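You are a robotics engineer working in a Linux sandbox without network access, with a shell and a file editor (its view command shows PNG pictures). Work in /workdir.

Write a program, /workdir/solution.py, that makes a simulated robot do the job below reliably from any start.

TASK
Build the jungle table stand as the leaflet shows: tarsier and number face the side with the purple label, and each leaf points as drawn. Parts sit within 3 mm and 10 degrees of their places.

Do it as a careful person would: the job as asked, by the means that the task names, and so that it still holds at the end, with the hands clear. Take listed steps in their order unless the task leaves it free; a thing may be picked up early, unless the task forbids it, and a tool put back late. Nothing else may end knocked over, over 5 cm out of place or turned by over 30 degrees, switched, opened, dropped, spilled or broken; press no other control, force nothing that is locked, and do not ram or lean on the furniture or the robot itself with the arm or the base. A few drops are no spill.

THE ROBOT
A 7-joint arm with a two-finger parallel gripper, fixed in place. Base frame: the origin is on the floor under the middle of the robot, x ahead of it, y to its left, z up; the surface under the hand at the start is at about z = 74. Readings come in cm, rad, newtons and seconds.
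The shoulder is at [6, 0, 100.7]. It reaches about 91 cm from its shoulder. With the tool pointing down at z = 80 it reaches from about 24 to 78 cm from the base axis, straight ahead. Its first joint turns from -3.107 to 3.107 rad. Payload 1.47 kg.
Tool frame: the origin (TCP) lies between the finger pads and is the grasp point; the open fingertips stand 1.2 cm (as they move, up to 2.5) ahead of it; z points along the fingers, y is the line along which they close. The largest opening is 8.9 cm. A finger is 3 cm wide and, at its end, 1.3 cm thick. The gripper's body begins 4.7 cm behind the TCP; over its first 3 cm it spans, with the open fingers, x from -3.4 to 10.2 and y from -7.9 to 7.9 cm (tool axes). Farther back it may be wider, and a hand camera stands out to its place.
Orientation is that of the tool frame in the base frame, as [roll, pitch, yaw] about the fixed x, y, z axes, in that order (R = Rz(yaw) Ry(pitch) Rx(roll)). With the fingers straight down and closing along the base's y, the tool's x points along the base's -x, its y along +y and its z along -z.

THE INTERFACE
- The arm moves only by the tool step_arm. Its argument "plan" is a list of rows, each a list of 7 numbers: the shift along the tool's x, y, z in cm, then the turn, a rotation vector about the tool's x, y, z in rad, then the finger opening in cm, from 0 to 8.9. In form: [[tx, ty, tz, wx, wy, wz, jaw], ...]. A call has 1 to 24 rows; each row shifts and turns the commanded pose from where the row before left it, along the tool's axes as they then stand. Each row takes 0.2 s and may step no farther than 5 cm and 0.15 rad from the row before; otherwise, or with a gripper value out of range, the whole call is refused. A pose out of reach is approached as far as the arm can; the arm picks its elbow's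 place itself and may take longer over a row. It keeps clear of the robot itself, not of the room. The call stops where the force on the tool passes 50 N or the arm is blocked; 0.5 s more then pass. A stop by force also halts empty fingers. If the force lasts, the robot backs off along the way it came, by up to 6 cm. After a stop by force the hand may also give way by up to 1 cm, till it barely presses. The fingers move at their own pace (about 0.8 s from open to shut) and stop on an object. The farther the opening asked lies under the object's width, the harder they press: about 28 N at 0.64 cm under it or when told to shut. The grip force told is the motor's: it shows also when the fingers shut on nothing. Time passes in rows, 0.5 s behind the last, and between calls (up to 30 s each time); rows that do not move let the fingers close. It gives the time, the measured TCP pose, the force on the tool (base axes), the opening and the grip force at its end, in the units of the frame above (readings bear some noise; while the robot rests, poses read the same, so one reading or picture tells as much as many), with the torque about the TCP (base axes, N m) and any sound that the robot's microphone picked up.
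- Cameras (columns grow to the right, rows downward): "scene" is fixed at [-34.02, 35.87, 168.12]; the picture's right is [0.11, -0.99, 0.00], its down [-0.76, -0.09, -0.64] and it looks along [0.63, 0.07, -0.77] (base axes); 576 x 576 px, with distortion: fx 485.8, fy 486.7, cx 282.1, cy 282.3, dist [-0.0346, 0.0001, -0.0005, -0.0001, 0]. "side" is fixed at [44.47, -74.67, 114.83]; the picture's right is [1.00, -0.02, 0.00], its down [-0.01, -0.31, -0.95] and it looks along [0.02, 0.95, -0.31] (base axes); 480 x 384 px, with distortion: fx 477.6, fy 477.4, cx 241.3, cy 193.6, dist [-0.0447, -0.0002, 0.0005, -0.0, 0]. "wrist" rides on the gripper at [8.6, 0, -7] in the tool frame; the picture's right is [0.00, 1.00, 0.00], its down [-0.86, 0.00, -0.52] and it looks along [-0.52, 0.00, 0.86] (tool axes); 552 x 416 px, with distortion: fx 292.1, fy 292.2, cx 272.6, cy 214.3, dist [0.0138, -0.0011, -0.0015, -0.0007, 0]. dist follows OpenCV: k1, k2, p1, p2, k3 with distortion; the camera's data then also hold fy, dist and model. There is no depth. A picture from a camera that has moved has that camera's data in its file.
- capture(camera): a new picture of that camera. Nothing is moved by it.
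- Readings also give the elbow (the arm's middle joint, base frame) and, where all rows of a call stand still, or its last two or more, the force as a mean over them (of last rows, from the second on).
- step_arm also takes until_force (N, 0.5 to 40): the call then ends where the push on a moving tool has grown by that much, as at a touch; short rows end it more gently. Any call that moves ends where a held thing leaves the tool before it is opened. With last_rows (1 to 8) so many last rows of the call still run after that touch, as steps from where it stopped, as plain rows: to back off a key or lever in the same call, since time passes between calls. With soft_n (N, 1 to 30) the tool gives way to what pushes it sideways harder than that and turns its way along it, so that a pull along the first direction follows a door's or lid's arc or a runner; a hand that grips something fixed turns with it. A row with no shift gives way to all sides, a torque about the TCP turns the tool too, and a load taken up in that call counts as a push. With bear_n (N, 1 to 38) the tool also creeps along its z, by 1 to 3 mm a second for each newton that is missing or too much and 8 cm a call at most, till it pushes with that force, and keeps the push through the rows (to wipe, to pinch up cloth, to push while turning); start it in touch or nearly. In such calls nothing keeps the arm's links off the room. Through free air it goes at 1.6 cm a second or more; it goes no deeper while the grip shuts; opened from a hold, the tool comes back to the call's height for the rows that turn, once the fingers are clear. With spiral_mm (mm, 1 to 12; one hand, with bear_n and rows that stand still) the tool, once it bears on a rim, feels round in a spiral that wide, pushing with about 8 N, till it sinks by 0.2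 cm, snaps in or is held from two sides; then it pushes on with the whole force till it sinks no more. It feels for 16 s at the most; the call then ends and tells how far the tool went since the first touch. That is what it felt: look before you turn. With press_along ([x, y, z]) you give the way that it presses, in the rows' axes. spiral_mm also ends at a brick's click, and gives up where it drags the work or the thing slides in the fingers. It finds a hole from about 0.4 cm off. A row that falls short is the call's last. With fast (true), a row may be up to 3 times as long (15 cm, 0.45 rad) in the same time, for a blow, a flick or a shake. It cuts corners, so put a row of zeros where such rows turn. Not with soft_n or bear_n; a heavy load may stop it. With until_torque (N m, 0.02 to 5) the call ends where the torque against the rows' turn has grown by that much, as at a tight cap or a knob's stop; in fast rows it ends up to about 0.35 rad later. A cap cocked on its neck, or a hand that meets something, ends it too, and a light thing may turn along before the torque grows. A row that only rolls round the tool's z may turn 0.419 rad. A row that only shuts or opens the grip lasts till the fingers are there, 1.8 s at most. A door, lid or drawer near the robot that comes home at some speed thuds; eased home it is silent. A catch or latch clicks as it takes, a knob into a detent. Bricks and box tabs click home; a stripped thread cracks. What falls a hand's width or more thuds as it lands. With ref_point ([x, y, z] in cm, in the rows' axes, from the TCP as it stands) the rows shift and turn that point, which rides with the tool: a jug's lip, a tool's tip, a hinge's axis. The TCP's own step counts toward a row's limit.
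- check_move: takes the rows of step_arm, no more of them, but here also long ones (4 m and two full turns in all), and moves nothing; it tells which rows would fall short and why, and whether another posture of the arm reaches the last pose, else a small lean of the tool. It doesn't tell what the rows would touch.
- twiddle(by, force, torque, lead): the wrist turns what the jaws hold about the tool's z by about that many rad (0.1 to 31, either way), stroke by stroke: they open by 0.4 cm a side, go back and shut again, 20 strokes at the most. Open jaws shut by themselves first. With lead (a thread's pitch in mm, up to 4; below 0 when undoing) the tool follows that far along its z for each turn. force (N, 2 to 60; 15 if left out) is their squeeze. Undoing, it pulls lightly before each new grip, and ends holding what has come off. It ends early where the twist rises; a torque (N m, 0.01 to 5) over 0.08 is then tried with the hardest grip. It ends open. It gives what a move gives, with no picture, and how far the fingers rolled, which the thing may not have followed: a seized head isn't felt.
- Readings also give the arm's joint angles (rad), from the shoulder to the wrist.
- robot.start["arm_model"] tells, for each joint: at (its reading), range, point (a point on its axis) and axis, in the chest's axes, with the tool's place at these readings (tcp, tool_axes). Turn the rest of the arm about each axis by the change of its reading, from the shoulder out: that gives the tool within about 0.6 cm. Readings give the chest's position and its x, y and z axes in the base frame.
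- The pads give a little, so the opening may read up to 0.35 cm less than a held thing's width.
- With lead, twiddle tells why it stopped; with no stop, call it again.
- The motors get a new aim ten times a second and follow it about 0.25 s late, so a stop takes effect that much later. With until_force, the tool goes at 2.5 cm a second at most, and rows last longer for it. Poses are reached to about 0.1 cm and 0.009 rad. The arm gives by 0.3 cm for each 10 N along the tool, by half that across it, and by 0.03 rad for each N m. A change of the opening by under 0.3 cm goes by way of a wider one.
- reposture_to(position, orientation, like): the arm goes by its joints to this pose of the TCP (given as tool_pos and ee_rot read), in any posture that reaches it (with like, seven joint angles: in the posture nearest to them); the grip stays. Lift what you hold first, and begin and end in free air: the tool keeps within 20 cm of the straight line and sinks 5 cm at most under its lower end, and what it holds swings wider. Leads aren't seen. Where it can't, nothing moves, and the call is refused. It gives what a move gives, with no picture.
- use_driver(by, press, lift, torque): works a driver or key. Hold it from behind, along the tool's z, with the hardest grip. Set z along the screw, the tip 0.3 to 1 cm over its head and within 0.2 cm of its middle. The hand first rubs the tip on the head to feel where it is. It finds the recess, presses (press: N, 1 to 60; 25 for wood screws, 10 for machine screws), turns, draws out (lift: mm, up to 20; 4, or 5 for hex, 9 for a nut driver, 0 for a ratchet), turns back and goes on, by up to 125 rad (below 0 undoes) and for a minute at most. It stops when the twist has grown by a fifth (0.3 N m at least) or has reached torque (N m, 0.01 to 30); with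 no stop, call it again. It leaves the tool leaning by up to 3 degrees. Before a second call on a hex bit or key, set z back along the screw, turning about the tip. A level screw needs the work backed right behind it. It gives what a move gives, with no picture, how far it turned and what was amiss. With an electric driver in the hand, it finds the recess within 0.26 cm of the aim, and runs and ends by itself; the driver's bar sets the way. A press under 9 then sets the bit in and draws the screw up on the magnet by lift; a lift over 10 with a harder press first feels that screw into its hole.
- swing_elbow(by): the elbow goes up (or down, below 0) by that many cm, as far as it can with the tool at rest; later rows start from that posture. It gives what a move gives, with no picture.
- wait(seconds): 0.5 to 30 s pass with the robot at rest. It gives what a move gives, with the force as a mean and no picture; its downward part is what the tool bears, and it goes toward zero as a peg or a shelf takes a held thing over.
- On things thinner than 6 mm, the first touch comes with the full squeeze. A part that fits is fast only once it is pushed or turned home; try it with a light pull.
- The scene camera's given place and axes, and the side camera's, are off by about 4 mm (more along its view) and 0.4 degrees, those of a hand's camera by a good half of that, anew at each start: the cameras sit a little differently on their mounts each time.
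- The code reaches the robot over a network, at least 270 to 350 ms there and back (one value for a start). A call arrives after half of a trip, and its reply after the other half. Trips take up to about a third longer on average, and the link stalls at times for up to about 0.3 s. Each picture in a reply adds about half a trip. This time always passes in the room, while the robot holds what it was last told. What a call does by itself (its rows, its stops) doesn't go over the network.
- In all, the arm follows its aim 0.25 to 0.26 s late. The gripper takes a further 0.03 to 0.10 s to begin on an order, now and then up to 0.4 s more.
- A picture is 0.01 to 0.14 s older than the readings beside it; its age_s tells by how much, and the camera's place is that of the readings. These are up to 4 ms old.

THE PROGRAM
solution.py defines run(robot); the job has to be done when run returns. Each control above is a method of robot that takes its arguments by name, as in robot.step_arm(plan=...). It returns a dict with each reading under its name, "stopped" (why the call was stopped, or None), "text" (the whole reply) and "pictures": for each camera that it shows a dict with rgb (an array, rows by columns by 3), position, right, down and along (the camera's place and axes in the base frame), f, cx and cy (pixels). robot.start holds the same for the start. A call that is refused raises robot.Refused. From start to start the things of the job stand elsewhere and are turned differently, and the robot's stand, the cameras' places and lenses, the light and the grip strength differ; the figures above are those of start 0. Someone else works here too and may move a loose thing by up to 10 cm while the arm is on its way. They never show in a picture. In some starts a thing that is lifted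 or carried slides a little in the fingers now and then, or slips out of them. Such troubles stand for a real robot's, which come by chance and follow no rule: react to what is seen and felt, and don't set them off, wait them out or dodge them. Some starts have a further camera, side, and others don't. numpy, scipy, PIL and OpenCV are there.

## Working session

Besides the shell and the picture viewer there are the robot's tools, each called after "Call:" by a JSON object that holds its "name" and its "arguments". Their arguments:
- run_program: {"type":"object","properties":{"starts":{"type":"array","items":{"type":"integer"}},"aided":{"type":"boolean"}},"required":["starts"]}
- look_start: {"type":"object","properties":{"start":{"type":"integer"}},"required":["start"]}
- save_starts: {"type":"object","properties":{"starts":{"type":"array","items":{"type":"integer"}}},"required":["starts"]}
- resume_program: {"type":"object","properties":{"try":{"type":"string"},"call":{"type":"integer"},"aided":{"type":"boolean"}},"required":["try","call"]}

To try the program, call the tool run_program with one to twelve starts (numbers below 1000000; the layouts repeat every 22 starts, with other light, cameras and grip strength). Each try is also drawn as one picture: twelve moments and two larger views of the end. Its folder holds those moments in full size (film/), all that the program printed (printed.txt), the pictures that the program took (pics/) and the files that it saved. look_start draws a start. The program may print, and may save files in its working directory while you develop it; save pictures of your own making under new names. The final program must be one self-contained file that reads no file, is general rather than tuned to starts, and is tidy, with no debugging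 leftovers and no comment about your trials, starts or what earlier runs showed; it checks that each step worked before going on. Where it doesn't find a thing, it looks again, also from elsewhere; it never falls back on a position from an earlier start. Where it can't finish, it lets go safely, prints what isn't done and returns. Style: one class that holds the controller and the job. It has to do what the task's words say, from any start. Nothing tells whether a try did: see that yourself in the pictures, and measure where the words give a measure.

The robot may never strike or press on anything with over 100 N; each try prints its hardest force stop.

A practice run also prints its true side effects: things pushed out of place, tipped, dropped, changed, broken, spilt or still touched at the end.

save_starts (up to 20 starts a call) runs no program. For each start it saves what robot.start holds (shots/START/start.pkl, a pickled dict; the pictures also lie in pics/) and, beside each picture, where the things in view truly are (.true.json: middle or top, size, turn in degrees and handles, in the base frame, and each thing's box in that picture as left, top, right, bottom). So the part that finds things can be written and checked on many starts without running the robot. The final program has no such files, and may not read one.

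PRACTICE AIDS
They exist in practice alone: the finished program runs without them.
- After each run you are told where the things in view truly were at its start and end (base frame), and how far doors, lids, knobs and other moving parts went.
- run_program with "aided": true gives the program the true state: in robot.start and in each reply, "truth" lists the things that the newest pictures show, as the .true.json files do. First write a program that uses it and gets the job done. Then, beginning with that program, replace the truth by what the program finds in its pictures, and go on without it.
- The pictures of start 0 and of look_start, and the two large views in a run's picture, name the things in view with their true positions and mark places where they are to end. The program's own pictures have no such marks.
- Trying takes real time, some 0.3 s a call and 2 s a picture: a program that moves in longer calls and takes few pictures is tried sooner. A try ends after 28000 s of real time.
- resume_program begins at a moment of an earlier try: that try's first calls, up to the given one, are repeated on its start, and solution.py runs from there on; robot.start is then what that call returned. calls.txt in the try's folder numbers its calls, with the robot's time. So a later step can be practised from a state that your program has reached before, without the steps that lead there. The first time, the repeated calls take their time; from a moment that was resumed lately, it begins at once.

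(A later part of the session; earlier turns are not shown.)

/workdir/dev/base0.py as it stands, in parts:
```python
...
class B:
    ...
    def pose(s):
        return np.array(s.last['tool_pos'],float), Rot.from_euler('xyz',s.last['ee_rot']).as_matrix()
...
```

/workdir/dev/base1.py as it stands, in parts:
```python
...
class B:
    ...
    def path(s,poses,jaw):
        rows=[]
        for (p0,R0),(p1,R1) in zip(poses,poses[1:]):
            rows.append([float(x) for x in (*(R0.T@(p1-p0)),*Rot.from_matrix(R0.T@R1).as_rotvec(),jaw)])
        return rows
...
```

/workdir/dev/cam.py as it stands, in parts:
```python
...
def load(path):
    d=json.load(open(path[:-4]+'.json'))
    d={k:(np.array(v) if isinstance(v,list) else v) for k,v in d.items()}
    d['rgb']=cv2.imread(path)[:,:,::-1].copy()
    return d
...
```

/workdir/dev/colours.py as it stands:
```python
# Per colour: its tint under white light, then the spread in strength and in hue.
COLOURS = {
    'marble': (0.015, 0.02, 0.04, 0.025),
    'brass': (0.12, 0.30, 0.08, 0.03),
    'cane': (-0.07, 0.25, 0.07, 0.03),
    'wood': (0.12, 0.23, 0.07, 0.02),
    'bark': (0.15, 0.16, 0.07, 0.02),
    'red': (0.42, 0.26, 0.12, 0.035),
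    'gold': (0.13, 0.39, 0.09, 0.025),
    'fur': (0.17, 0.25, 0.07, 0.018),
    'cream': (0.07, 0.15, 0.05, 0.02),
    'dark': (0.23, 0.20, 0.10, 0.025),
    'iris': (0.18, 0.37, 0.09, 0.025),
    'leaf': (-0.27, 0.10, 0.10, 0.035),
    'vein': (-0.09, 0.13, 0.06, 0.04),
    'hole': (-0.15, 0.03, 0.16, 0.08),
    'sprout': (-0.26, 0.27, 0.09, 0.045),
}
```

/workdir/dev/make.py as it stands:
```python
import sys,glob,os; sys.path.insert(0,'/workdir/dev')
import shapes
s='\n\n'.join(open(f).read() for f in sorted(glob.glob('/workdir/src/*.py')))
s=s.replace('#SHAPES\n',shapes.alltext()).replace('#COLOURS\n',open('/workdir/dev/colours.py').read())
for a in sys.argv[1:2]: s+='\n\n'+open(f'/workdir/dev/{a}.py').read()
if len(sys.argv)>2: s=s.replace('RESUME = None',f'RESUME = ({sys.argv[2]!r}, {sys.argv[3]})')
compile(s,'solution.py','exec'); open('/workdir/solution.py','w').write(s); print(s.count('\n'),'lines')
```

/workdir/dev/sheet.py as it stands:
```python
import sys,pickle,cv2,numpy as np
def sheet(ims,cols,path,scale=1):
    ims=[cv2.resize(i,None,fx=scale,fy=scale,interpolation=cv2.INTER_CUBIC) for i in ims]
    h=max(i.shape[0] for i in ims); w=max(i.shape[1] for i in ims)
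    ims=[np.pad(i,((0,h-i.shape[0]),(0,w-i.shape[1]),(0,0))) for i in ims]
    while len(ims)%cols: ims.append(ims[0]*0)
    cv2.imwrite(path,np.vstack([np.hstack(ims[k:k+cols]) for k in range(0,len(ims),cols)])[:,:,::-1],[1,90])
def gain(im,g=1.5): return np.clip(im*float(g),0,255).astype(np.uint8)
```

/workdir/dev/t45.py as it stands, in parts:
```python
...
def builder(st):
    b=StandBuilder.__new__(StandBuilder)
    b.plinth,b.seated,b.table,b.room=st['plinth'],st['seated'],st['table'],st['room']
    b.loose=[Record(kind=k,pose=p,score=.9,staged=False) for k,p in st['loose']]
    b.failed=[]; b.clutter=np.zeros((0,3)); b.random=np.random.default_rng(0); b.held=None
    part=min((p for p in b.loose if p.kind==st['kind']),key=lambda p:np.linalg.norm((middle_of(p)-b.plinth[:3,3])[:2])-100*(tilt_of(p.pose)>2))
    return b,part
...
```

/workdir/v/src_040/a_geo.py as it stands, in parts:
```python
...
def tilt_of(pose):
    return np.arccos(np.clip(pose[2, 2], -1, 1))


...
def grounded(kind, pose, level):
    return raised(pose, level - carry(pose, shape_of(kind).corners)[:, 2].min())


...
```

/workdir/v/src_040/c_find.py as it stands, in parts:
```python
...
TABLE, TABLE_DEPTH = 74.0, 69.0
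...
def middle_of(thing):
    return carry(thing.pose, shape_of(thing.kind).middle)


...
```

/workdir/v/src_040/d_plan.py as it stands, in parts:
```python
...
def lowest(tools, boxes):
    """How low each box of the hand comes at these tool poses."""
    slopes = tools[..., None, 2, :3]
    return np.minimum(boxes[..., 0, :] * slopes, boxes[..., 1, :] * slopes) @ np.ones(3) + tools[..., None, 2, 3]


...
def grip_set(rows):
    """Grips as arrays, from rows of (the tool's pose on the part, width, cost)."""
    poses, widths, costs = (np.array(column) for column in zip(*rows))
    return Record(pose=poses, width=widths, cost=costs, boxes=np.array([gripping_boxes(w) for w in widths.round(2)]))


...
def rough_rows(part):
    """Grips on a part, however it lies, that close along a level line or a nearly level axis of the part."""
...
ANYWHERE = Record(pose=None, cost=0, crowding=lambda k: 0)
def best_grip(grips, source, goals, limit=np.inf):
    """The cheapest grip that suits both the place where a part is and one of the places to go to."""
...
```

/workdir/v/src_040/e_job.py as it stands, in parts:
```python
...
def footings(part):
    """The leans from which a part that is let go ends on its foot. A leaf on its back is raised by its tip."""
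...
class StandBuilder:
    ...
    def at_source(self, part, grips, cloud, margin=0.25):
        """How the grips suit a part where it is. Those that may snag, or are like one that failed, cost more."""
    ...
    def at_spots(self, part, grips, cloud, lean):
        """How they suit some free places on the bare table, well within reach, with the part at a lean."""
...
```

```bash
cd /workdir; sed -n 430,860p src/e_job.py
```

```text
        for goal in goals:
            goal.cost += 4 * (grips.pose[:, 2, 0] - 0.17).clip(0)
        return goals

    def at_spots(self, part, grips, cloud, lean):
        """How they suit some free places on the bare table, well within reach, with the part at a lean."""
        shape = shape_of(part.kind)
        margin, edge = margins(self.table.bare & self.table.top), margins(self.table.top)
        spots = CELLS[margin > max(shape.radius, 3)]
        taken = np.vstack([cloud, cloud_of(self.stand(STEPS))])
        free = cKDTree(taken[:, :2]).query(spots[:, :2])[0] - shape.radius
        off = np.abs(np.linalg.norm((spots - SHOULDER)[:, :2], axis=1) - 49)
        lying = min(tilt_of(part.pose), 1)
        worth = (free.clip(max=8 + 6 * lying) + 0.4 * cell_value(edge, spots).clip(max=8 + 8 * lying)
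                 - 0.4 * (off - 7).clip(0) - (0.03 + 0.04 * lying) * np.linalg.norm(spots - part.pose[:3, 3], axis=1)
                 + 0.3 * cell_value(margin, spots).clip(max=9) + self.random.uniform(0, 0.5, len(spots)))
        chosen = []
        for spot in spots[free > 1.5][np.argsort(-worth[free > 1.5])]:
            if len(chosen) < 3 and all(np.linalg.norm(spot - other) > 10 for other in chosen):
                chosen.append(spot)
        rests = [grounded(part.kind, spin @ lean, 0) for spin in spins(12)]
        goals = [judge(grips, shift(*spot - carry(rest, shape.middle) * [1, 1, 0]) @ rest, TABLE, cloud)
                 for spot in chosen for rest in rests]
        return [goal for goal in goals if np.isfinite(goal.cost).any()]

    def at_stages(self, part, grips, cloud):
        """The same, with what it costs to go on from there: to the part's peg, or if it lies, to stand it up."""
        stages, steps = [], [step for step in self.to_do() if step.kind == part.kind]
        for lean, stands in [(lean, True) for lean in footings(part)] + [(lean, False) for lean in beddings(part)]:
            goals = self.at_spots(part, grips, cloud, lean)
            if goals and steps:
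                staged = Record(kind=part.kind, pose=goals[0].pose)
                later = grip_set(fine_rows(part.kind) if stands else rough_rows(staged))
                ends = (self.at_seat(steps[0], later, cloud) if stands
                        else self.at_spots(staged, later, cloud, footings(staged)[-1]))
                for goal in goals:
                    rest = levelled(goal.pose) if stands and tilt_of(lean) > 0.45 else goal.pose
                    onward = best_grip(later, judge(later, rest, TABLE, cloud), ends, 20)
                    goal.cost += 2 * tilt_of(lean) + (onward.cost if onward else 22) + (0 if stands else 8)
            stages += goals
        return stages

    def ways_out(self, part, cloud):
        """Short level moves of a part, with their costs. Those that lead toward the open, past nothing, come first."""
        skin, edge, ways = carry(part.pose, skin_of(part.kind)), margins(self.table.top), []
        solid, pins, floor = cKDTree(cloud), cKDTree(self.clutter[:, :2]), self.open_floor()
        low, tall = (cKDTree(cloud[(cloud[:, 2] > TABLE + 6) == high, :2]) for high in (False, True))
        for way in np.arange(self.random.uniform(0, 0.3), 2 * np.pi, 0.3):
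            step = self.random.uniform(3, 4.5) * np.array([np.cos(way), np.sin(way), 0])
            swept, onward = skin + np.linspace(0.2, 1, 5)[:, None, None] * step, (skin + 2 * step)[:, :2]
            margin = cell_value(edge, swept[-1]).min()
            cost = (9.5 - low.query(onward)[0].clip(max=4).mean() - 0.3 * tall.query(onward)[0].clip(max=10).mean()
                    - 0.15 * min(margin, 15) + 80 * (solid.query(swept + 0.6 * UP)[0] < 0.45).mean()
                    + 10 * (pins.query(swept[..., :2])[0] < 0.4).mean()
                    + 3 * (cell_value(floor, swept[-1]) != cell_value(floor, skin)).mean())
            if margin > 3:
                ways.append(Record(step=step, cost=cost + self.random.uniform(0, 1)))
        return sorted(ways, key=lambda way: way.cost)[:12]

    def in_the_way(self, grip, pose, but):
        """The loose part that comes nearest to the hand in a grip."""
        boxes = gripping_boxes(grip.width)
        return min(without(self.loose, but), key=lambda part: headroom(pose @ grip.pose, boxes, cloud_of([part])))

    def parts_for(self, kind):
        """The loose parts that are to be used, in their order: those near the stand go first."""
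        parts = sorted((part for part in self.loose if part.kind == kind), key=lambda part: -part.score)
        return sorted(parts[:len(parts) + min(self.missing(kind), 0)],
                      key=lambda part: np.linalg.norm((part.pose - self.plinth)[:2, 3]))

    def hemmed_in(self):
        """A part that the growing stand would make hard to get at."""
        for kind in FOLD:
            steps = [step.name for step in self.to_do() if step.kind == kind]
            for part, name in zip(self.parts_for(kind), steps):
                names = list(STEPS)[:list(STEPS).index(name)]
                cloud = cloud_of(self.stand(names))
                nearest = np.linalg.norm((cloud - middle_of(part))[:, :2], axis=1).min()
                if len(names) > len(self.seated) + 1 and nearest < 10:
                    grips = grip_set(fine_rows(kind))
                    now, then = (best_grip(grips, self.at_source(part, grips, things), [ANYWHERE])
                                 for things in (cloud_of(self.stand()), cloud))
                    if now and (then is None or then.cost > now.cost + 2.5):
                        return part
        return None

    # ------------------------------------------------------------ handling

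    def hover(self, pose, grip):
        """Brings the opened fingers over a thing."""
        self.set_jaw(opening(grip.width))
        grasp = pose @ grip.pose
        self.travel(within_reach(raised(grasp, max(OVER_PARTS - lowest(grasp, self.boxes()).min(), 4.5))))

    def grasp(self, kind, pose, grip):
        """Lowers the fingers round a thing and closes them on it."""
        grasp = pose @ grip.pose
        self.failed.append(grasp)
        stopped = self.follow([within_reach(raised(grasp, 4)), raised(grasp, 1), grasp], pace=1.0, until_force=5)
        if stopped and self.tool[2, 3] > grasp[2, 3] + 0.4:
            raise RuntimeError(f'the fingers met something beside the {kind}')
        if not stopped and np.linalg.norm((self.tool - grasp)[:3, 3]) > 0.25:
            self.move(grasp)
        self.set_jaw(0.0)
        if not 0.6 * grip.width < self.gap < grip.width + max(0.15, 0.08 * grip.width - 0.1):
            self.set_jaw(opening(grip.width))
            raise RuntimeError(f'the fingers did not close on the {kind} as they should')
        self.failed.clear()
        slip = (inverse(grasp) @ self.tool)[:3, 3] * [1, 0, 1]
        self.held = Record(kind=kind, pose=shift(*-slip) @ inverse(grip.pose), width=grip.width, source=pose)

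    def pick(self, part, grip):
        """Takes hold of a measured part and lifts it."""
        self.hover(part.pose, grip)
        view = self.look()
        for other in self.loose:
            if apart(other, part) < 12 and self.is_gone(other, [view]):
                self.confirm(other)
                self.hover(part.pose, grip)
        part.pose = fit(shape_of(part.kind), part.pose, [*part.views, view], [0.2, 0.2, 0.2, 0.02, 0.02, 0.05],
                        solids_of(self.things(part)), reaches=(3, 2, 2)).pose
        self.grasp(part.kind, part.pose, grip)
        start = self.aim
        self.loose = without(self.loose, part)
        self.follow(within_reach([raised(start, lift) for lift in (0.8, 2.5, 2.5, 2.5, 2.5)]), pace=1.0)
        if self.weight > 3 or self.torque > 0.12:
            self.follow([start], pace=0.5, until_force=5)
            self.failed.append(start)
            self.loose.append(part)
            self.let_go()
            raise RuntimeError(f'something comes along with the {part.kind}')
        self.rise(1.5)

    def let_go(self):
        held, self.held = self.held, None
        self.set_jaw(opening(held.width))
        self.rise(6.5)

    def holding_at(self, pose, height=0.0):
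        """The tool pose that puts the held part at, or above, a pose."""
        return raised(pose, height) @ inverse(self.held.pose)

    def set_down(self, pose, staged=False):
        """Puts the held part on a free place of the table. A staged part is not moved again just for a better grip."""
        self.travel(within_reach(self.holding_at(pose, OVER_TRAYS - TABLE)))
        planned = self.holding_at(pose)
        with suppress(RuntimeError):
            self.measure_held(self.look())
        tool = self.holding_at(pose)
        if lowest(tool, self.boxes()[:-1]).min() < TABLE + 0.1 or not arm_for(tool).can:
            tool = planned
        self.move(within_reach(raised(tool, 4)), raised(tool, 1.5), pace=2.0)
        spare = lowest(tool, self.boxes()[:-1]).min() - TABLE - 0.3
        self.follow([raised(tool, -np.clip(spare, 1, 4))], pace=0.25, until_force=3)
        part = Record(kind=self.held.kind, pose=self.tool @ self.held.pose, score=0.9, staged=staged)
        self.let_go()
        self.loose.append(part)

    def put_away(self):
        """Frees the hand of the part that it holds."""
        part = Record(kind=self.held.kind, pose=self.held.source)
        grips = grip_set([(inverse(self.held.pose), self.held.width, 0.0)])
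        grip = best_grip(grips, ANYWHERE, self.at_stages(part, grips, self.cloud()))
        self.set_down(grip.goal if grip else self.held.source)

    def push(self, part, cloud, ways):
        """Pushes a part along one of the ways, if the closed fingers have room behind it."""
        grip, step, limit = None, None, np.inf
        near = cloud[np.linalg.norm((cloud - part.pose[:3, 3])[:, :2], axis=1) < 15]
        for way in ways:
            grips = grip_set(pushing_rows(part, unit(way.step)))
            passed = np.vstack([cloud] + [near - share * way.step for share in (0.5, 1)])
            better = best_grip(grips, self.at_source(part, grips, passed), [ANYWHERE], limit - way.cost)
            if better:
                grip, step, limit = better, way.step, better.cost + way.cost
        if grip is None:
            return False
        self.hover(part.pose, grip)
        start = part.pose @ grip.pose
        if self.follow([within_reach(raised(start, 4)), raised(start, 1), start], pace=1.0, until_force=3):
            self.rise(0.3)
        self.follow([within_reach(shift(*step) @ self.aim)], pace=0.4, until_force=3)
        part.pose = shift(*(self.tool - start)[:2, 3]) @ part.pose
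        self.follow([shift(*-0.4 * unit(step)) @ self.aim])
        return True

    def drag(self, part, cloud, ways):
        """Draws a part along one of the ways, if the closed fingers have room on top of it."""
        grips = grip_set(pressing_rows(part))
        source = judge(grips, part.pose, TABLE, cloud)
        source.cost += self.random.uniform(0, 1, len(source.cost))
        goals = [judge(grips, shift(*way.step) @ part.pose, TABLE, cloud) for way in ways]
        for goal, way in zip(goals, ways):
            goal.cost += way.cost
        grip = best_grip(grips, source, goals)
        if grip is None:
            return False
        self.hover(part.pose, grip)
        touch = part.pose @ grip.pose
        spare = np.clip(lowest(touch, self.boxes()).min() - TABLE - 0.25, 0, 1.5)
        touched = self.follow([raised(touch, 1), raised(touch, -spare)], pace=0.5, until_force=3)
        if touched and self.tool[2, 3] < touch[2, 3] + 0.7:
            end = shift(*(grip.goal - part.pose)[:3, 3]) @ self.aim
            self.follow([self.aim] * 3 + [end], pace=0.25, until_force=12, bear_n=4,
                        press_along=(-self.aim[2, :3]).tolist())
            part.pose = shift(*(self.tool - touch)[:2, 3]) @ part.pose
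        return True

    def work_free(self, part):
        """Brings a part that the fingers cannot get round toward the open: mostly by a push, else by a drag."""
        self.failed.clear()
        self.tries['working free'] += 1
        cloud = self.cloud(part)
        ways = self.ways_out(part, cloud)
        strokes = (self.push, self.drag) if self.tries['working free'] % 3 else (self.drag, self.push)
        if not any(stroke(part, cloud, ways) for stroke in strokes):
            raise RuntimeError(f'the {part.kind} cannot be got at where it is')
        self.rise(6.5)

    def move_aside(self, part, limit=np.inf, depth=0):
        """Brings a measured part to a free place, as nearly upright as it can, if that costs less than the limit.

        If there is no limit and no way, it moves the part that is in the way, takes a tight grip or works it free.
        """
        stands, cloud = tilt_of(part.pose) < LYING, self.cloud(part)
        grips = grip_set(rough_rows(part) + (fine_rows(part.kind) if stands else []))
        stages = self.at_stages(part, grips, cloud)
        grip = best_grip(grips, self.at_source(part, grips, cloud), stages, limit)
        if grip is None and np.isinf(limit):
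            hindered = best_grip(grips, self.at_source(part, grips, self.fixtures()), [ANYWHERE])
            if hindered and depth < 2 and len(self.loose) > 1:
                return self.move_aside(self.measure(self.in_the_way(hindered, part.pose, part)), depth=depth + 1)
            grip = best_grip(grips, self.at_source(part, grips, cloud, margin=0.05), stages)
            if grip is None or len(self.failed) > 2:
                return self.work_free(part)
        if grip:
            self.pick(part, grip)
            self.set_down(grip.goal, stands)
        return grip is not None

    def press(self, seat):
        """Lowers the held part onto its peg as long as it gives, and tells how far above its seat it ends."""
        heights = [np.inf]
        goal = self.holding_at(seat, -0.5)
        while len(heights) < 3 or heights[-2] - heights[-1] > 0.12:
            self.follow([goal], pace=0.4, until_force=6)
            heights.append((self.tool @ self.held.pose - seat)[2, 3])
            if heights[-1] < 0.3:
                break
            goal = raised(self.aim, -heights[-1] - 0.5)
        return heights[-1]

    def insert(self, step, seat):
        """Carries the held part to its peg, pushes it home and lets go."""
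        hover = 7 if step.kind == 'ear' else step.peg + 3  # Lower down, an ear would not stand out from the head.
        self.travel(within_reach(self.holding_at(seat, hover)))
        for attempt in range(8):
            self.move(within_reach(self.holding_at(seat, hover)), pace=2.0)
            view = self.look()
            self.measure_held(view)
            found = self.find_seat(step, [view], [(shape_of(step.kind), view.tool @ self.held.pose)])
            seat = min((found @ spin for spin in spins(FOLD[step.kind])), key=lambda pose: angle_between(pose, seat))
            aside = shift(*carry(turn(z=2.4 * attempt), [min(0.04 * attempt, 0.14), 0, 0]))
            self.move(self.holding_at(aside @ seat, step.peg + 1), pace=1.0)
            if self.press(aside @ seat) < step.peg / 2:
                return self.let_go()
        raise RuntimeError(f'the {step.name} does not go onto its peg')

    def check(self, step, views):
        """How the part of a step sits on its peg."""
        shape, seat, others = shape_of(step.kind), self.plinth @ drawn_place(step.name), solids_of(self.stand())
        result = fit(shape, seat, views, [0.06, 0.06, 0.5, 0.02, 0.02, 0.08], others)
        seen = agreement(shape, result.pose, views, others)
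        off = inverse(seat) @ result.pose
        result.there = seen.inside > 0.45 and result.match > 0.27
        result.home = result.there and off[2, 3] < 0.3 and abs(heading(off)) < 0.17
        return result

    # ------------------------------------------------------------ the steps

    def nearer_place(self):
        """A free place to which the plinth can be slid if its pegs are too far away to work on, or else None."""
        def strain(pose):
            pegs = [carry(pose, STEPS[name].place[:3, 3]) for name in ('low left cane', 'low right cane')]
            return np.linalg.norm((pegs - SHOULDER)[:, :2], axis=1).max()

        if strain(self.plinth) < 70:
            return None
        foot, floor = skin_of('plinth') * [1, 1, 0], self.open_floor()
        things = cKDTree(np.vstack([self.room, cloud_of(self.loose)])[:, :2])
        margin = min(things.query(carry(self.plinth, foot)[:, :2])[0].min(), 2) - 0.2
        places = []
        for x, y, angle in product(range(-14, 15, 2), range(-14, 15, 2), np.arange(-0.9, 0.91, 0.15)):
            path = [shift(x * share, y * share) @ self.plinth @ turn(z=angle * share) for share in (1, 0.75, 0.5, 0.25)]
            places.append((max(strain(path[0]), 64) + 0.15 * np.hypot(x, y) + abs(angle), path))
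        for cost, path in sorted(places, key=lambda place: place[0]):
            if cost > strain(self.plinth) - 2:
                break
            points = np.array([carry(pose, foot) for pose in path])
            if cell_value(floor, points).mean(1).min() > 0.995 and things.query(points[..., :2])[0].min() > margin:
                return path[0]
        return None

    def place_plinth(self, goal):
        """Takes the plinth by its middle peg, eases it off the table and slides it to a place."""
        grips, cloud = grip_set(fine_rows('plinth')), np.vstack([self.room, cloud_of(self.loose)])
        grip = best_grip(grips, judge(grips, self.plinth, TABLE + 2.2, cloud), [judge(grips, goal, TABLE + 2.2, cloud)])
        if grip is None:
            raise RuntimeError('the plinth cannot be gripped where it is')
        self.hover(self.plinth, grip)
        self.track_stand([self.look()])
        self.grasp('plinth', self.plinth, grip)
        self.stand_lost = True
        try:
            self.follow([raised(self.aim, 0.8), self.holding_at(goal, 0.8)], pace=0.6)
            self.follow([raised(self.aim, -1.5)], pace=0.2, until_force=10)
        finally:
            self.plinth = levelled(self.tool @ inverse(grip.pose))
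            if self.held:
                self.let_go()

    def settle(self, step, views):
        """Counts a step as done if its part is home. A part that sits amiss is counted as loose again."""
        result = self.check(step, views)
        if not result.home:
            result = self.check(step, self.look_at(carry(result.pose, shape_of(step.kind).middle), 2))
        if result.home or result.there and self.tries['reseating', step.name] > 1:
            self.seated, self.lost_at = self.seated + (step.name,), None
        elif result.there:
            self.tries['reseating', step.name] += 1
            self.loose.append(Record(kind=step.kind, pose=result.pose, score=1.0, staged=True))
        else:
            self.lost_at, self.alarmed = result.pose[:3, 3], True

    def do_step(self, step):
        """Fetches a part and seats it, or moves a part to where that can be done."""
        if self.missing(step.kind) > 0:
            seat = carry(self.plinth @ drawn_place(step.name), shape_of(step.kind).middle)
            if self.lost_at is not None and np.linalg.norm((self.lost_at - seat)[:2]) < 4:
                self.settle(step, self.look_at(seat, 1))
            if step.name in self.seated:
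                return None
        if self.missing(step.kind) > 0:
            self.search(step.kind)
        early = self.hemmed_in()
        if early:
            return self.move_aside(self.measure(early))
        part = self.measure(self.parts_for(step.kind)[0])
        if len(self.failed) > 2 and is_flat(part):
            return self.work_free(part)
        grips, cloud = grip_set(fine_rows(part.kind)), self.cloud(part)
        seats = self.at_seat(step, grips, cloud)
        ideal = best_grip(grips, ANYWHERE, self.at_seat(step, grips, self.fixtures()))
        if ideal is None:
            raise RuntimeError('the hand has no room at the peg')
        if best_grip(grips, ANYWHERE, seats, ideal.cost + 2) is None:
            return self.move_aside(self.measure(self.in_the_way(ideal, ideal.goal, part)))
        grip = best_grip(grips, self.at_source(part, grips, cloud), seats) if tilt_of(part.pose) < LYING else None
        if grip is None:
            return self.move_aside(part)
        if grip.cost > ideal.cost + 2.5 and not part.staged and self.move_aside(part, grip.cost + 1):
            return None
        self.pick(part, grip)
        self.insert(step, grip.goal)
        return self.settle(step, [self.look()])

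    def inspect(self):
        """Looks the stand over, and takes up again the steps whose parts have come off."""
        views = self.look_at(carry(self.plinth, 11 * UP), 3, near=28, spread=1.0, facing=self.plinth[:3, 1] / 2)
        self.track_stand(views)
        for name, thing in reversed(list(zip(self.seated, self.stand()[1:]))):
            result = fit(shape_of(thing.kind), thing.pose, views, [0.06, 0.06, 0.03, 0.005, 0.005, 0.03],
                         solids_of(self.stand(others_than(name, self.seated))), reaches=(3, 2, 2))
            if result.match < 0.25 and result.seen > 25:
                self.seated, self.lost_at = others_than(name, self.seated), middle_of(thing)
        self.inspected, self.alarmed = not self.to_do(), False

    def next_move(self):
        """The name of what is to be done now, and the action that does it."""
        if self.plinth is None:
            return 'survey', self.survey
        if self.stand_lost:
            return 'stand', self.find_stand
        goal = None if self.seated or self.tries['plinth'] > 1 else self.nearer_place()
        if goal is not None:
            return 'plinth', partial(self.place_plinth, goal)
        if self.to_do() and not (self.alarmed and self.seated):
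            return self.to_do()[0].name, partial(self.do_step, self.to_do()[0])
        return 'inspection', self.inspect

    def recover(self):
        """Gets the hand clear and empty after a trouble."""
        self.rise(5)
        if self.stuck:
            self.rise(112 - self.tool[2, 3])
            self.unwind()
        if self.held:
            self.put_away()

    def attempt(self, name, action):
        self.tries[name] += 1
        try:
            action()
        except (RuntimeError, ValueError, IndexError, cv2.error, self.robot.Refused) as trouble:
            print(f'{name}: {trouble}')
            return False
        return True

    def lower_and_let_go(self):
        """Lowers the held part to whatever is under it."""
        self.follow([raised(self.aim, TABLE - lowest(self.aim, self.boxes()).min())], pace=0.5, until_force=3)
        self.let_go()

    def work(self):
        while not self.inspected:
            name, action = self.next_move()
            if self.tries[name] >= PATIENCE.get(name, 30) or self.tries['vain search'] > 5:
                break
            if not self.attempt(name, action):
                any(self.attempt('recovery', self.recover) for _ in range(3))
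            if self.held:
                self.attempt('letting go', self.lower_and_let_go)
        self.attempt('leaving', partial(self.rise, 8))
        if self.to_do():
            print('Not done: ' + ', '.join(step.name for step in self.to_do()))
        else:
            print('The stand is built.' if self.inspected else 'The stand is built, but could not be looked over.')


def run(robot):
    StandBuilder(robot).work()
```

```bash
cd /workdir; cat dev/dbg.py; cat dev/t45.py; cat dev/t48.py; cat dev/leaf_tail.py
```

```text
import pickle, time, traceback
RESUME = None
OUT = open('trace.txt', 'w')
np.set_printoptions(precision=2, suppress=True, linewidth=160)
_fit = fit
LAST = []
def fit(shape, pose, views, *a, **k):
    r = _fit(shape, pose, views, *a, **k); LAST.append(r); del LAST[:-30]; return r
def d6(a, b):
    d = inverse(a) @ b
    return f'{d[:3,3]} {np.degrees(rotation_of(d)).round(1)}'
class Dbg(StandBuilder):
    log = []; states = []; n = 0; clock = 0; tag = ''
    def say(s, *a): print(f'[{s.clock:.0f}s p{s.n}]', *a, file=OUT, flush=True)
    def attempt(s, name, action):
        def wrapped():
            try: action()
            except RuntimeError as e: s.say('!!', name, e, *([np.array(s.joints), s.tool[:3, 3], [l for l in s.reply['text'].split('\n') if 'short' in l]] if 'short' in str(e) else [])); raise
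        return super().attempt(name, wrapped)
    def note(s, reply, aim=None):
        s.clock = reply['clock']; s.force = np.array(reply['ft_force']); s.reply = reply
        if reply['stopped'] and not getattr(s, 'quiet', 0): s.say('STOP', reply['stopped'][:70], s.force, reply['tool_pos'])
        if 'sound' in reply['text'].lower() or 'heard' in reply['text'].lower(): s.say('SOUND', [l for l in reply['text'].split('\n') if 'sound' in l.lower() or 'heard' in l.lower()])
        return super().note(reply, aim)
    def look(s):
        v = super().look(); s.n += 1; v.n = s.n
        s.log.append(dict(n=s.n, jpg=cv2.imencode('.png', np.uint8((v.rgb * np.float32(s.white)).round().clip(0, 255)))[1], pose=v.pose, tool=v.tool, gap=s.gap, white=s.white, mount=s.mount,
                          focal=v.focal, centre=v.centre, lens=v.lens, things=[(t.kind, t.pose) for t in s.things()], seated=s.seated,
                          held=(s.held.kind, s.held.pose) if s.held else None, truth=getattr(s.robot, 'truth', None), tag=s.tag))
        s.tag = ''
        return v
    def survey(s):
        if RESUME:
            d = pickle.load(open(f'/workdir/runs/{RESUME[0]}/log.pkl', 'rb'))
            st = dict([x for x in d['states'] if x['call'] == RESUME[1]][0]); s.robot.calls = st.pop('call')
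            st['loose'] = [Record(**p) for p in st['loose']]
            vars(s).update(st, table=d['table'], room=d['room']); return
        super().survey()
        s.say('mount', d6(np.eye(4), s.mount), 'plinth', s.plinth[:3, 3], round(np.degrees(heading(s.plinth)), 1))
        s.say('parts', ' '.join(f'{p.kind}{p.score:.2f}@{p.pose[0,3]:.0f},{p.pose[1,3]:.0f}' for p in s.loose))
    def do_step(s, step):
        s.say('=====', step.name, 'call', getattr(s.robot, 'calls', 0))
        s.states.append(dict(call=getattr(s.robot, 'calls', 0), seated=s.seated, plinth=s.plinth, mount=s.mount, white=s.white, jaw=s.jaw, lost_at=s.lost_at,
                             loose=[{k: v for k, v in vars(p).items() if k != 'views'} for p in s.loose]))
        return super().do_step(step)
    def confirm(s, part):
        s.say('confirm', part.kind); super().confirm(part)
    def measure(s, part, first=True):
        r = super().measure(part, first); s.say('measured', r.kind, f'{r.score:.2f}', r.pose[:3, 3], f'yaw {np.degrees(heading(r.pose)):.0f} tilt {np.degrees(tilt_of(r.pose)):.0f}', 'loose', len(s.loose), 'clutter', len(s.clutter)); return r
    def pick(s, part, grip):
        g = part.pose @ grip.pose
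        s.say('grip', f'w{grip.width:.2f} cost {grip.cost:.2f}', grip.pose[:3, 3], f'pitch {np.degrees(np.pi - tilt_of(grip.pose)):.0f}', 'q', np.array(s.joints))
        super().pick(part, grip)
    def rise(s, by):
        if by == 1.5: s.say(f'load {s.weight:.1f} {s.torque:.3f}')
        super().rise(by)
    def set_jaw(s, w):
        super().set_jaw(w)
        if w == 0: s.say('gap', s.gap, s.reply['finger_force'])
    def set_down(s, pose, staged=False):
        s.say('set down', pose[:3, 3], f'tilt {np.degrees(tilt_of(pose)):.0f}'); return super().set_down(pose, staged)
    def measure_held(s, view):
        old = s.held.pose; del LAST[:]
        try: return super().measure_held(view)
        finally: s.say('held', ' | '.join(f'{d6(old, r.pose)} m{r.match:.2f}' for r in (LAST[0], max(LAST[1:], key=lambda r: r.match))), 'gap', s.gap)
    def find_seat(s, step, views, others=()):
        old = s.plinth; del LAST[:]
        try: r = super().find_seat(step, views, others)
        finally: s.say('stand', d6(old, LAST[0].pose), ' '.join(f'm{x.match:.2f}' for x in LAST))
        if step.on: s.say('  seat', d6(s.plinth @ drawn_place(step.name), r))
        return r
    def move_aside(s, part, limit=np.inf, depth=0):
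        s.say('aside', part.kind, f'{limit:.1f}', depth); return super().move_aside(part, limit, depth)
    def review(s, views):
        old = list(s.loose); super().review(views)
        for tag, a, b in (('gone', old, s.loose), ('new', s.loose, old)):
            for p in a:
                if all(p is not q for q in b): s.say(tag, p.kind, f'{p.score:.2f}', p.pose[:3, 3], f'tilt {np.degrees(tilt_of(p.pose)):.0f}')
    def push(s, part, *a):
        old = part.pose; r = super().push(part, *a); s.say('pushed', part.kind, r, (part.pose - old)[:3, 3], s.tool[:3, 3], f'lean {np.degrees(np.pi - tilt_of(s.tool)):.0f}'); return r
    def drag(s, part, *a):
        old = part.pose; r = super().drag(part, *a); s.say('dragged', part.kind, r, (part.pose - old)[:3, 3], s.tool[:3, 3], f'lean {np.degrees(np.pi - tilt_of(s.tool)):.0f}'); return r
    def at_source(s, part, grips, cloud, margin=0.25):
        if margin < 0.25: s.say('tight')
        return super().at_source(part, grips, cloud, margin)
    def gentlest(s, path, *a):
        r = super().gentlest(path, *a); s.say(f'route n{len(r)} bow {np.abs(r - path)[:, :2, 3].max():.0f} high {np.mean(lowest(r, a[0])[:, -1]) - TABLE:.0f}'); return r
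    def press(s, seat):
        s.quiet = 1
        try: r = super().press(seat)
        finally: s.quiet = 0
        s.say(f'press left {r:.2f}', (s.tool @ s.held.pose - seat)[:2, 3], s.force); return r
    def find_front(s, ear):
        n = len(ear.views); old = ear.pose; super().find_front(ear); s.say('front', f'{red_share(ear.pose, ear.views, solids_of(s.things(ear))):.2f}', len(ear.views), 'turned' * bool(angle_between(old, ear.pose) > 1))
    def place_plinth(s, goal):
        s.say('plinth to', goal[:3, 3], np.degrees(heading(goal)).round()); super().place_plinth(goal)
    def find_stand(s):
        old = s.plinth; super().find_stand(); s.say('stand found', d6(old, s.plinth), f'm{LAST[-1].match:.2f}')
    def inspect(s):
        super().inspect(); s.say('inspected', s.inspected, f'm{LAST[-1].match:.2f}')
    def check(s, step, views):
        r = super().check(step, views); s.say('check', d6(s.plinth @ drawn_place(step.name), r.pose), f'm{r.match:.2f}', r.there, r.home); return r
class Timed:
    def __init__(s, r): s.r = r; s.start = r.start; s.t = {}; s.calls = 0; s.Refused = r.Refused
    def __getattr__(s, n):
        f = getattr(s.r, n)
        def g(**k):
            t = time.time(); s.calls += 1; r = f(**k); s.truth = r.get('truth'); s.t[n] = s.t.get(n, 0) + time.time() - t; return r
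        return g
def run(robot):
    t0 = time.time(); robot = Timed(robot)
    s = Dbg(robot)
    try: s.work()
    except Exception: print(traceback.format_exc()[-900:])
    print('END', len(s.seated), s.clock, s.n, 'cpu', round(time.process_time()), 'wall', round(time.time() - t0))
    s.say('END', len(s.seated), 'cpu', round(time.process_time()), 'wall', round(time.time() - t0), {k: round(v) for k, v in robot.t.items()})
    pickle.dump(dict(log=s.log, table=s.table, room=s.room, states=s.states), open('log.pkl', 'wb'))
from lib import *
CASES=[('036_start245',191,'leaf'),('036_start246',112,'ear'),('036_start246',349,'leaf'),('036_start248',271,'cane'),('036_start243',163,'leaf'),('036_start243',179,'leaf'),('039_start48',152,'leaf'),('039_start46',152,'leaf'),('039_start46',160,'leaf'),('039_start46',188,'leaf'),('039_start46',200,'leaf')]
def states():
    if os.path.exists('/tmp/hard.pkl'): return pickle.load(open('/tmp/hard.pkl','rb'))
    out=[]
    for run,n,kind in CASES:
        d=pickle.load(open(f'/workdir/runs/{run}/log.pkl','rb')); l=[l for l in d['log'] if l['n']==n][0]
        th=l['things']; ns=1+len(l['seated'])
        out.append(dict(name=f'{run}:{n}',kind=kind,plinth=th[0][1],seated=l['seated'],loose=th[ns:],table=d['table'],room=d['room']))
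    pickle.dump(out,open('/tmp/hard.pkl','wb')); return out
def builder(st):
    b=StandBuilder.__new__(StandBuilder)
    b.plinth,b.seated,b.table,b.room=st['plinth'],st['seated'],st['table'],st['room']
    b.loose=[Record(kind=k,pose=p,score=.9,staged=False) for k,p in st['loose']]
    b.failed=[]; b.clutter=np.zeros((0,3)); b.random=np.random.default_rng(0); b.held=None
    part=min((p for p in b.loose if p.kind==st['kind']),key=lambda p:np.linalg.norm((middle_of(p)-b.plinth[:3,3])[:2])-100*(tilt_of(p.pose)>2))
    return b,part
if __name__=='__main__':
  np.set_printoptions(precision=2,suppress=True,linewidth=160)
  for st in states():
    b,part=builder(st); t=time.time()
    print('##',st['name'],part.kind,carry(inverse(b.plinth),middle_of(part)),'tilt',np.degrees(tilt_of(part.pose)).round())
    grips=grip_set(rough_rows(part)+(fine_rows(part.kind) if tilt_of(part.pose)<LYING else []))
    cloud=b.fixtures(); src=b.at_source(part,grips,cloud); ok=np.flatnonzero(np.isfinite(src.cost))
    near=cloud[np.linalg.norm((cloud-part.pose[:3,3])[:,:2],axis=1)<45]
    print(len(grips.cost),'feasible',len(ok))
    ok=ok[np.random.default_rng(0).permutation(len(ok))[:1500]]
    res=[]
    for k in ok:
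        tool=part.pose@grips.pose[k]; c0=clearance(tool[None],grips.boxes[k],near)
        if c0>0:
            c1=headroom(tool,grips.boxes[k],near)
            back=-tool[:3,2]*[1,1,0]; c2=clearance(within_reach([shift(*unit(back)*d*0.7)@raised(tool,d) for d in (0,2,4.5,8,13)]),grips.boxes[k],near)
            res.append((c0,c1,c2,np.degrees(np.pi-tilt_of(tool)),grips.cost[k]+src.cost[k]))
    res=np.array(res).reshape(-1,5)
    print(' free at grip',(res[:,0]>.25).sum(),'up',(res[:,1]>.25).sum(),'slant',(res[:,2]>.25).sum(),'max',res[:,:3].max(0,initial=0), 'mincost up',res[res[:,1]>.25,4].min(initial=99),'slant',res[res[:,2]>.25,4].min(initial=99),round(time.time()-t))
from t45 import *
np.set_printoptions(precision=2,suppress=True,linewidth=160)
def state(run,step):
    f=f'/tmp/st_{run}_{step}.pkl'
    if not os.path.exists(f):
        d=pickle.load(open(f'/workdir/runs/{run}/log.pkl','rb'))
        first=d['states'][0]; s=[s for s in d['states'] if len(s['seated'])==step][0]
        pickle.dump(dict(name=run,kind='leaf',plinth=s['plinth'],seated=s['seated'],loose=[(p['kind'],p['pose']) for p in s['loose']],first=[(p['kind'],p['pose']) for p in first['loose']],table=d['table'],room=d['room']),open(f,'wb'))
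    st=pickle.load(open(f,'rb'))
    st['table'].bare|=patches_at(~st['table'].bare,[middle_of(Record(kind=k,pose=p)) for k,p in st['first']])
    return st
class Stop(Exception): pass
if __name__=='__main__':
  for run in sys.argv[1].split(','):
    st=state(run,10); rng=np.random.default_rng(1)
    for trial in range(int(sys.argv[2])):
        b,part=builder(st); b.random=np.random.default_rng(trial); b.tries=Counter(); t=time.time()
        ok=CELLS[margins(b.table.top)>7]; ok=ok[(np.abs(np.linalg.norm(ok[:,:2]-[6,0],axis=1)-52)<14)&(cKDTree(b.cloud(part)[:,:2]).query(ok[:,:2])[0]>9)]
        rest=grounded('leaf',turn(z=rng.uniform(0,6.3))@turn(y=np.radians(190.5)),0)
        part.pose=shift(*ok[rng.integers(len(ok))]-carry(rest,shape_of('leaf').middle)*[1,1,0])@rest
        out=[f'{middle_of(part)[:2].round()}']
        def pick(p,grip): out.append(f'c{grip.cost:.0f}')
        def set_down(pose,staged): part.pose=nudge(pose,rng.normal(0,[.1,.1,0,.0,.0,.03]),middle_of(Record(kind='leaf',pose=pose))); out.append(f'{middle_of(part)[:2].round()}t{np.degrees(tilt_of(pose)):.0f}')
        def stop(*a,**k): out.append('other'); raise Stop
        b.pick,b.set_down,b.work_free,b.measure=pick,set_down,stop,stop
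        try:
            for k in range(6):
                b.move_aside(part)
                if tilt_of(part.pose)<2: break
        except Stop: pass
        print(run,k+1,' '.join(out),round(time.time()-t),flush=True)

for name in ('left flower', 'right flower', 'left ear', 'right ear', 'top right cane', 'top left cane', 'sign', 'crown'): del STEPS[name]
_ins = Dbg.insert
Dbg.dropped = Counter()
RNG = np.random.default_rng(int(time.time() * 1000) % 100000)
def insert(s, step, seat):
    s.dropped[step.name] += 1
    if not (step.kind == 'leaf' and s.dropped[step.name] <= 2): return _ins(s, step, seat)
    s.tries[step.name] = 0
    while True:
        off = np.array([RNG.uniform(-13, 13), RNG.uniform(-8, 9), 12.0])
        spot = carry(s.plinth, off)
        if cell_value(margins(s.table.top), spot) > 12: break
    goal = within_reach(shift(*spot - seat[:3, 3]) @ s.holding_at(seat))
    while headroom(goal, hand_boxes(opening(s.held.width)), s.cloud()) < 0.6 or headroom(goal, s.boxes(), s.cloud()) < 0.6: goal = within_reach(raised(goal, 1))
    s.travel(goal)
    kind, width = s.held.kind, s.held.width
    s.say('DROP', kind, 0, carry(inverse(s.plinth), (s.tool @ s.held.pose)[:3, 3]))
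    s.held, s.lost_at = None, s.tool[:3, 3]
    s.set_jaw(opening(width))
    raise RuntimeError('drop')
Dbg.insert = insert
```

```bash
cd /workdir; cat dev/tr.sh; tail -40 runs/040_start46/trace.txt | cut -c1-200
```

```text
#!/bin/bash
# brief trace: only the unusual lines
for r in "$@"; do for f in /workdir/runs/$r/trace.txt; do echo "## $f"; python3 - $f <<'P'
import sys,re
for l in open(sys.argv[1]):
    l=l.rstrip()
    m=re.search(r'press left (\S+)',l)
    if m and float(m[1])<.22: continue
    m=re.search(r'measured \w+ (\S+).*tilt (\d+)',l)
    if m and float(m[1])>.64 and int(m[2])<36: continue
    m=re.search(r'held \[(.*?)\] \[(.*?)\] m(\S+) \| .* m(\S+)',l)
    if m and float(m[3])>.38 and float(m[4])-float(m[3])<.07 and max(abs(float(x)) for x in m[1].split())<.2: continue
    m=re.search(r'check \[(.*?)\] \[(.*?)\] m(\S+) True True',l)
    if m and float(m[3])>.42 and max(abs(float(x)) for x in m[1].split())<.2: continue
    m=re.search(r'stand \[(.*?)\] \[.*?\] m(\S+)',l)
    if m and float(m[2])>.36 and max(abs(float(x)) for x in m[1].split())<.15: continue
    m=re.search(r'load (\S+) (\S+)',l)
    if m and abs(float(m[1]))<1.8 and float(m[2])<.06: continue
    if re.search(r'=====| route |\] gap |  seat |\] grip |\] mount |\] front .* 2 $|changed by as much|\] parts ',l): continue
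    print(l[:150])
P
done; done
[1665s p165] measured leaf 0.91 [ 68.8  -18.75  75.41] yaw 176 tilt 170 loose 12 clutter 660
[1665s p165] aside leaf inf 0
[1665s p165] grip w2.68 cost 38.96 [ 0.32 -0.05 -1.34] pitch 170 q [-0.41  0.87  0.27  1.08 -0.22  1.23 -1.95]
[1681s p166] gap 2.68 28.4
[1683s p166] load -0.4 0.022
[1685s p166] set down [ 68.78 -18.73  75.47] tilt 170
[1685s p166] route n2 bow 0 high 4
[1687s p167] held [ 0.   -0.   -0.06] [ 0.   0.4 -0.4] m0.69 | [-0.   -0.   -0.05] [ 0.   0.6 -0.4] m0.69 gap 2.68
[1692s p167] STOP stopped in row 9: the force on the tool changed by as much as was aske [0.2 0.7 0.4] [68.84, -18.75, 76.78]
[1695s p167] ===== left leaf call 733
[1708s p169] measured leaf 0.96 [ 68.75 -18.78  75.42] yaw 179 tilt 170 loose 12 clutter 452
[1708s p169] aside leaf inf 0
[1708s p169] grip w2.68 cost 38.97 [ 0.33 -0.06 -1.34] pitch 170 q [-0.34  0.93  0.17  0.96 -0.15  1.27 -1.46]
[1724s p170] gap 2.62 27.8
[1726s p170] load -0.7 0.042
[1727s p170] set down [ 68.77 -18.74  75.47] tilt 170
[1727s p170] route n2 bow 0 high 4
[1730s p171] held [-0.01  0.   -0.06] [-0.   0.2 -0.3] m0.70 | [-0.01  0.   -0.05] [-0.2  0.4 -0.3] m0.70 gap 2.62
[1734s p171] STOP stopped in row 8: the force on the tool changed by as much as was aske [-0.6  0.2  0.2] [68.85, -18.75, 76.83]
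[1737s p171] ===== left leaf call 752
[1751s p173] measured leaf 0.96 [ 68.8  -18.76  75.43] yaw -178 tilt 170 loose 12 clutter 486
[1751s p173] aside leaf inf 0
[1751s p173] grip w2.68 cost 38.98 [ 0.33 -0.07 -1.35] pitch 170 q [-0.34  0.93  0.17  0.95 -0.14  1.28 -1.48]
[1767s p174] gap 2.67 27.9
[1769s p174] load -0.0 0.057
[1770s p174] set down [ 68.78 -19.74  75.47] tilt 170
[1770s p174] route n2 bow 0 high 4
[1772s p175] held [ 0.   -0.   -0.03] [-0.3  0.2 -0.1] m0.69 | [-0.   -0.01 -0.02] [-1.   0.3 -0.3] m0.69 gap 2.64
[1777s p175] STOP stopped in row 8: the force on the tool changed by as much as was aske [-0.8 -0.6  1.5] [68.76, -19.79, 76.82]
[1780s p175] ===== left leaf call 771
[1797s p177] measured leaf 0.91 [ 68.78 -19.78  75.39] yaw 179 tilt 170 loose 12 clutter 329
[1797s p177] aside leaf inf 0
[1797s p177] grip w2.68 cost 38.99 [ 0.32 -0.06 -1.34] pitch 170 q [-0.41  0.96  0.3   0.92 -0.26  1.29 -1.42]
[1813s p178] gap 2.65 27.8
[1815s p178] load 0.2 0.017
[1816s p178] set down [ 68.77 -18.76  75.48] tilt 170
[1816s p178] route n2 bow 0 high 4
[1818s p179] held [ 0.02  0.02 -0.09] [0.4 0.4 0.1] m0.67 | [ 0.01  0.04 -0.08] [2.  0.8 0.4] m0.68 gap 2.65
[1823s p179] STOP stopped in row 8: the force on the tool changed by as much as was aske [0.9 0.9 0.3] [68.74, -18.71, 76.72]
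[1828s p179] END 5 cpu 167 wall 1846 {'reposture_to': 2, 'step_arm': 1361, 'capture': 239, 'swing_elbow': 32}
```

```bash
cd /workdir; python3 dev/make.py >/dev/null; cat dev/lib.py | head -20; cat > dev/t49.py <<'E'
from t45 import *
np.set_printoptions(precision=2,suppress=True,linewidth=160)
CS=[('040_start46',169),('040_start46',177),('040_start56',239),('040_start56',247),('040_start57',220),('040_start57',228)]
def real():
    f='/tmp/flip.pkl'
    if not os.path.exists(f):
        out=[];last=None
        for run,n in CS:
            if run!=last: d=pickle.load(open(f'/workdir/runs/{run}/log.pkl','rb')); last=run
            l=[l for l in d['log'] if l['n']==n+1][0]; th=l['things']; ns=1+len(l['seated'])
            out.append(dict(name=f'{run}:{n}',kind='leaf',plinth=th[0][1],seated=l['seated'],loose=th[ns:],table=d['table'],room=d['room']))
        pickle.dump(out,open(f,'wb'))
    return pickle.load(open(f,'rb'))
if __name__=='__main__':
  for st in real():
    b,part=builder(st); t=time.time()
    print('##',st['name'],middle_of(part),'tilt',np.degrees(tilt_of(part.pose)).round(),'plinth',b.plinth[:3,3], part.pose[2,:3])
    cloud=b.cloud(part); grips=grip_set(rough_rows(part))
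    src=b.at_source(part,grips,cloud); print(' grips',len(grips.cost),'at source',np.isfinite(src.cost).sum())
    lean=footings(part)[0]
    rest=grounded('leaf',lean,0); tools=rest@grips.pose
    low=lowest(tools,grips.boxes)-TABLE; ln=np.arccos(-tools[:,2,2])
    ok=(np.minimum(low[:,0],low[:,3])>.1)&(low[:,[2,5,6,7,8,9]].min(1)>1.6)&(ln<1.5)
    tools0=part.pose@grips.pose; low0=lowest(tools0,grips.boxes)-TABLE; ln0=np.arccos(-tools0[:,2,2])
    ok0=(np.minimum(low0[:,0],low0[:,3])>.1)&(low0[:,[2,5,6,7,8,9]].min(1)>1.6)&(ln0<1.5)
    print(' floor-ok at both',(ok&ok0).sum(),'with arm at source',(ok&np.isfinite(src.cost)).sum(), 'leans',sorted({(int(np.degrees(a)),int(np.degrees(c))) for a,c in zip(ln0[ok&ok0],ln[ok&ok0])})[:12])
    goals=b.at_spots(part,grips,cloud,lean); print(' spots',{tuple(middle_of(Record(kind='leaf',pose=g.pose))[:2].round()) for g in goals})
    g=best_grip(grips,src,goals); print(' flip',g and g.cost, 'anywhere',(lambda g:g and g.cost)(best_grip(grips,ANYWHERE,goals)), round(time.time()-t))
E
cd dev; OMP_NUM_THREADS=1 python3 t49.py
```

```text
import sys,os,pickle,json,glob,time; sys.path.insert(0,'/workdir/dev')
import shapes
def source(parts=('a_geo','b_vis')):
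    s='\n\n'.join(open(f'/workdir/src/{p}.py').read() for p in parts)
    return s.replace('#SHAPES\n',shapes.alltext()).replace('#COLOURS\n',open('/workdir/dev/colours.py').read())
_parts=[os.path.basename(f)[:-3] for f in sorted(glob.glob('/workdir/src/*.py'))]
_src=source(_parts); open('/tmp/whole.py','w').write(_src)
exec(compile(_src,'/tmp/whole.py','exec'))
from sheet import sheet,gain
KIND={'marble plinth':'plinth','bamboo cane':'cane','bamboo leaf':'leaf','leaf crown':'crown','number sign':'sign','tree stump':'stump','tarsier body':'body','tarsier head':'head','tarsier ear':'ear','flower':'flower'}
OFF={'leaf':(3.3,0),'body':(0,0.55),'head':(0,-0.2)}
def truth_pose(t):
    k=KIND[t['name']]; o=OFF.get(k,(0,0))
    return k,shift(*t['centre'])@turn(z=np.radians(t['yaw']))@turn(y=np.radians(t['tilt']) if k=='leaf' else 0)@shift(-o[0],-o[1],-t['size'][2]/2)
def draw(view,items,half=None,scale=3,centre=None):
    im=gain(view.rgb,min(3,200/np.percentile(view.rgb.max(2),95)))
    if centre is None: centre=project(view,carry(items[0][1],items[0][0].middle))[0]
    if half is None: half=int(items[0][0].radius*300/project(view,items[0][1][:3,3])[1])+8; scale=150/half
    M=np.array([[-scale,0,(centre[0]+half)*scale],[0,-scale,(centre[1]+half)*scale]])
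    n=int(round(2*half*scale)); im=cv2.warpAffine(im,M,(n,n),flags=cv2.INTER_CUBIC)
## 040_start46:169 [ 71.98 -20.04  74.61] tilt 170.0 plinth [48.21  2.06 74.  ] [ 0.17 -0.03 -0.98]
 grips 324 at source 110
 floor-ok at both 0 with arm at source 0 leans []
 spots {(np.float64(72.0), np.float64(-22.0)), (np.float64(82.0), np.float64(-19.0)), (np.float64(75.0), np.float64(-32.0))}
 flip None anywhere 3.86906899188271 2
## 040_start46:177 [ 72.02 -21.03  74.59] tilt 170.0 plinth [48.21  2.06 74.  ] [ 0.17 -0.03 -0.98]
 grips 330 at source 106
 floor-ok at both 0 with arm at source 0 leans []
 spots {(np.float64(72.0), np.float64(-22.0)), (np.float64(82.0), np.float64(-19.0)), (np.float64(75.0), np.float64(-32.0))}
 flip None anywhere 3.759394719167003 1
## 040_start56:239 [67.9  47.98 74.6 ] tilt 170.0 plinth [43.71 30.32 74.  ] [ 0.18 -0.04 -0.98]
 grips 304 at source 51
 floor-ok at both 0 with arm at source 0 leans []
 spots {(np.float64(67.0), np.float64(48.0)), (np.float64(80.0), np.float64(28.0)), (np.float64(77.0), np.float64(39.0))}
 flip None anywhere 3.9681879094568875 1
## 040_start56:247 [67.   48.02 74.63] tilt 170.0 plinth [43.71 30.32 74.  ] [ 0.17  0.03 -0.98]
 grips 268 at source 59
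 floor-ok at both 0 with arm at source 0 leans []
 spots {(np.float64(67.0), np.float64(48.0)), (np.float64(80.0), np.float64(28.0)), (np.float64(77.0), np.float64(39.0))}
 flip None anywhere 6.073729822495242 1
## 040_start57:220 [80.   21.96 74.6 ] tilt 170.0 plinth [44.56 32.08 74.  ] [ 0.17 -0.03 -0.98]
 grips 328 at source 62
 floor-ok at both 0 with arm at source 0 leans []
 spots {(np.float64(82.0), np.float64(21.0)), (np.float64(75.0), np.float64(29.0)), (np.float64(73.0), np.float64(39.0))}
 flip None anywhere 3.75357314456925 1
## 040_start57:228 [74.08 35.98 74.65] tilt 170.0 plinth [44.56 32.08 74.  ] [ 0.17  0.04 -0.98]
 grips 280 at source 57
 floor-ok at both 0 with arm at source 0 leans []
 spots {(np.float64(82.0), np.float64(21.0)), (np.float64(75.0), np.float64(29.0)), (np.float64(73.0), np.float64(39.0))}
 flip None anywhere 6.988923856476971 1/workdir/dev/t49.py:24: RuntimeWarning: invalid value encountered in arccos
  tools0=part.pose@grips.pose; low0=lowest(tools0,grips.boxes)-TABLE; ln0=np.arccos(-tools0[:,2,2])
```

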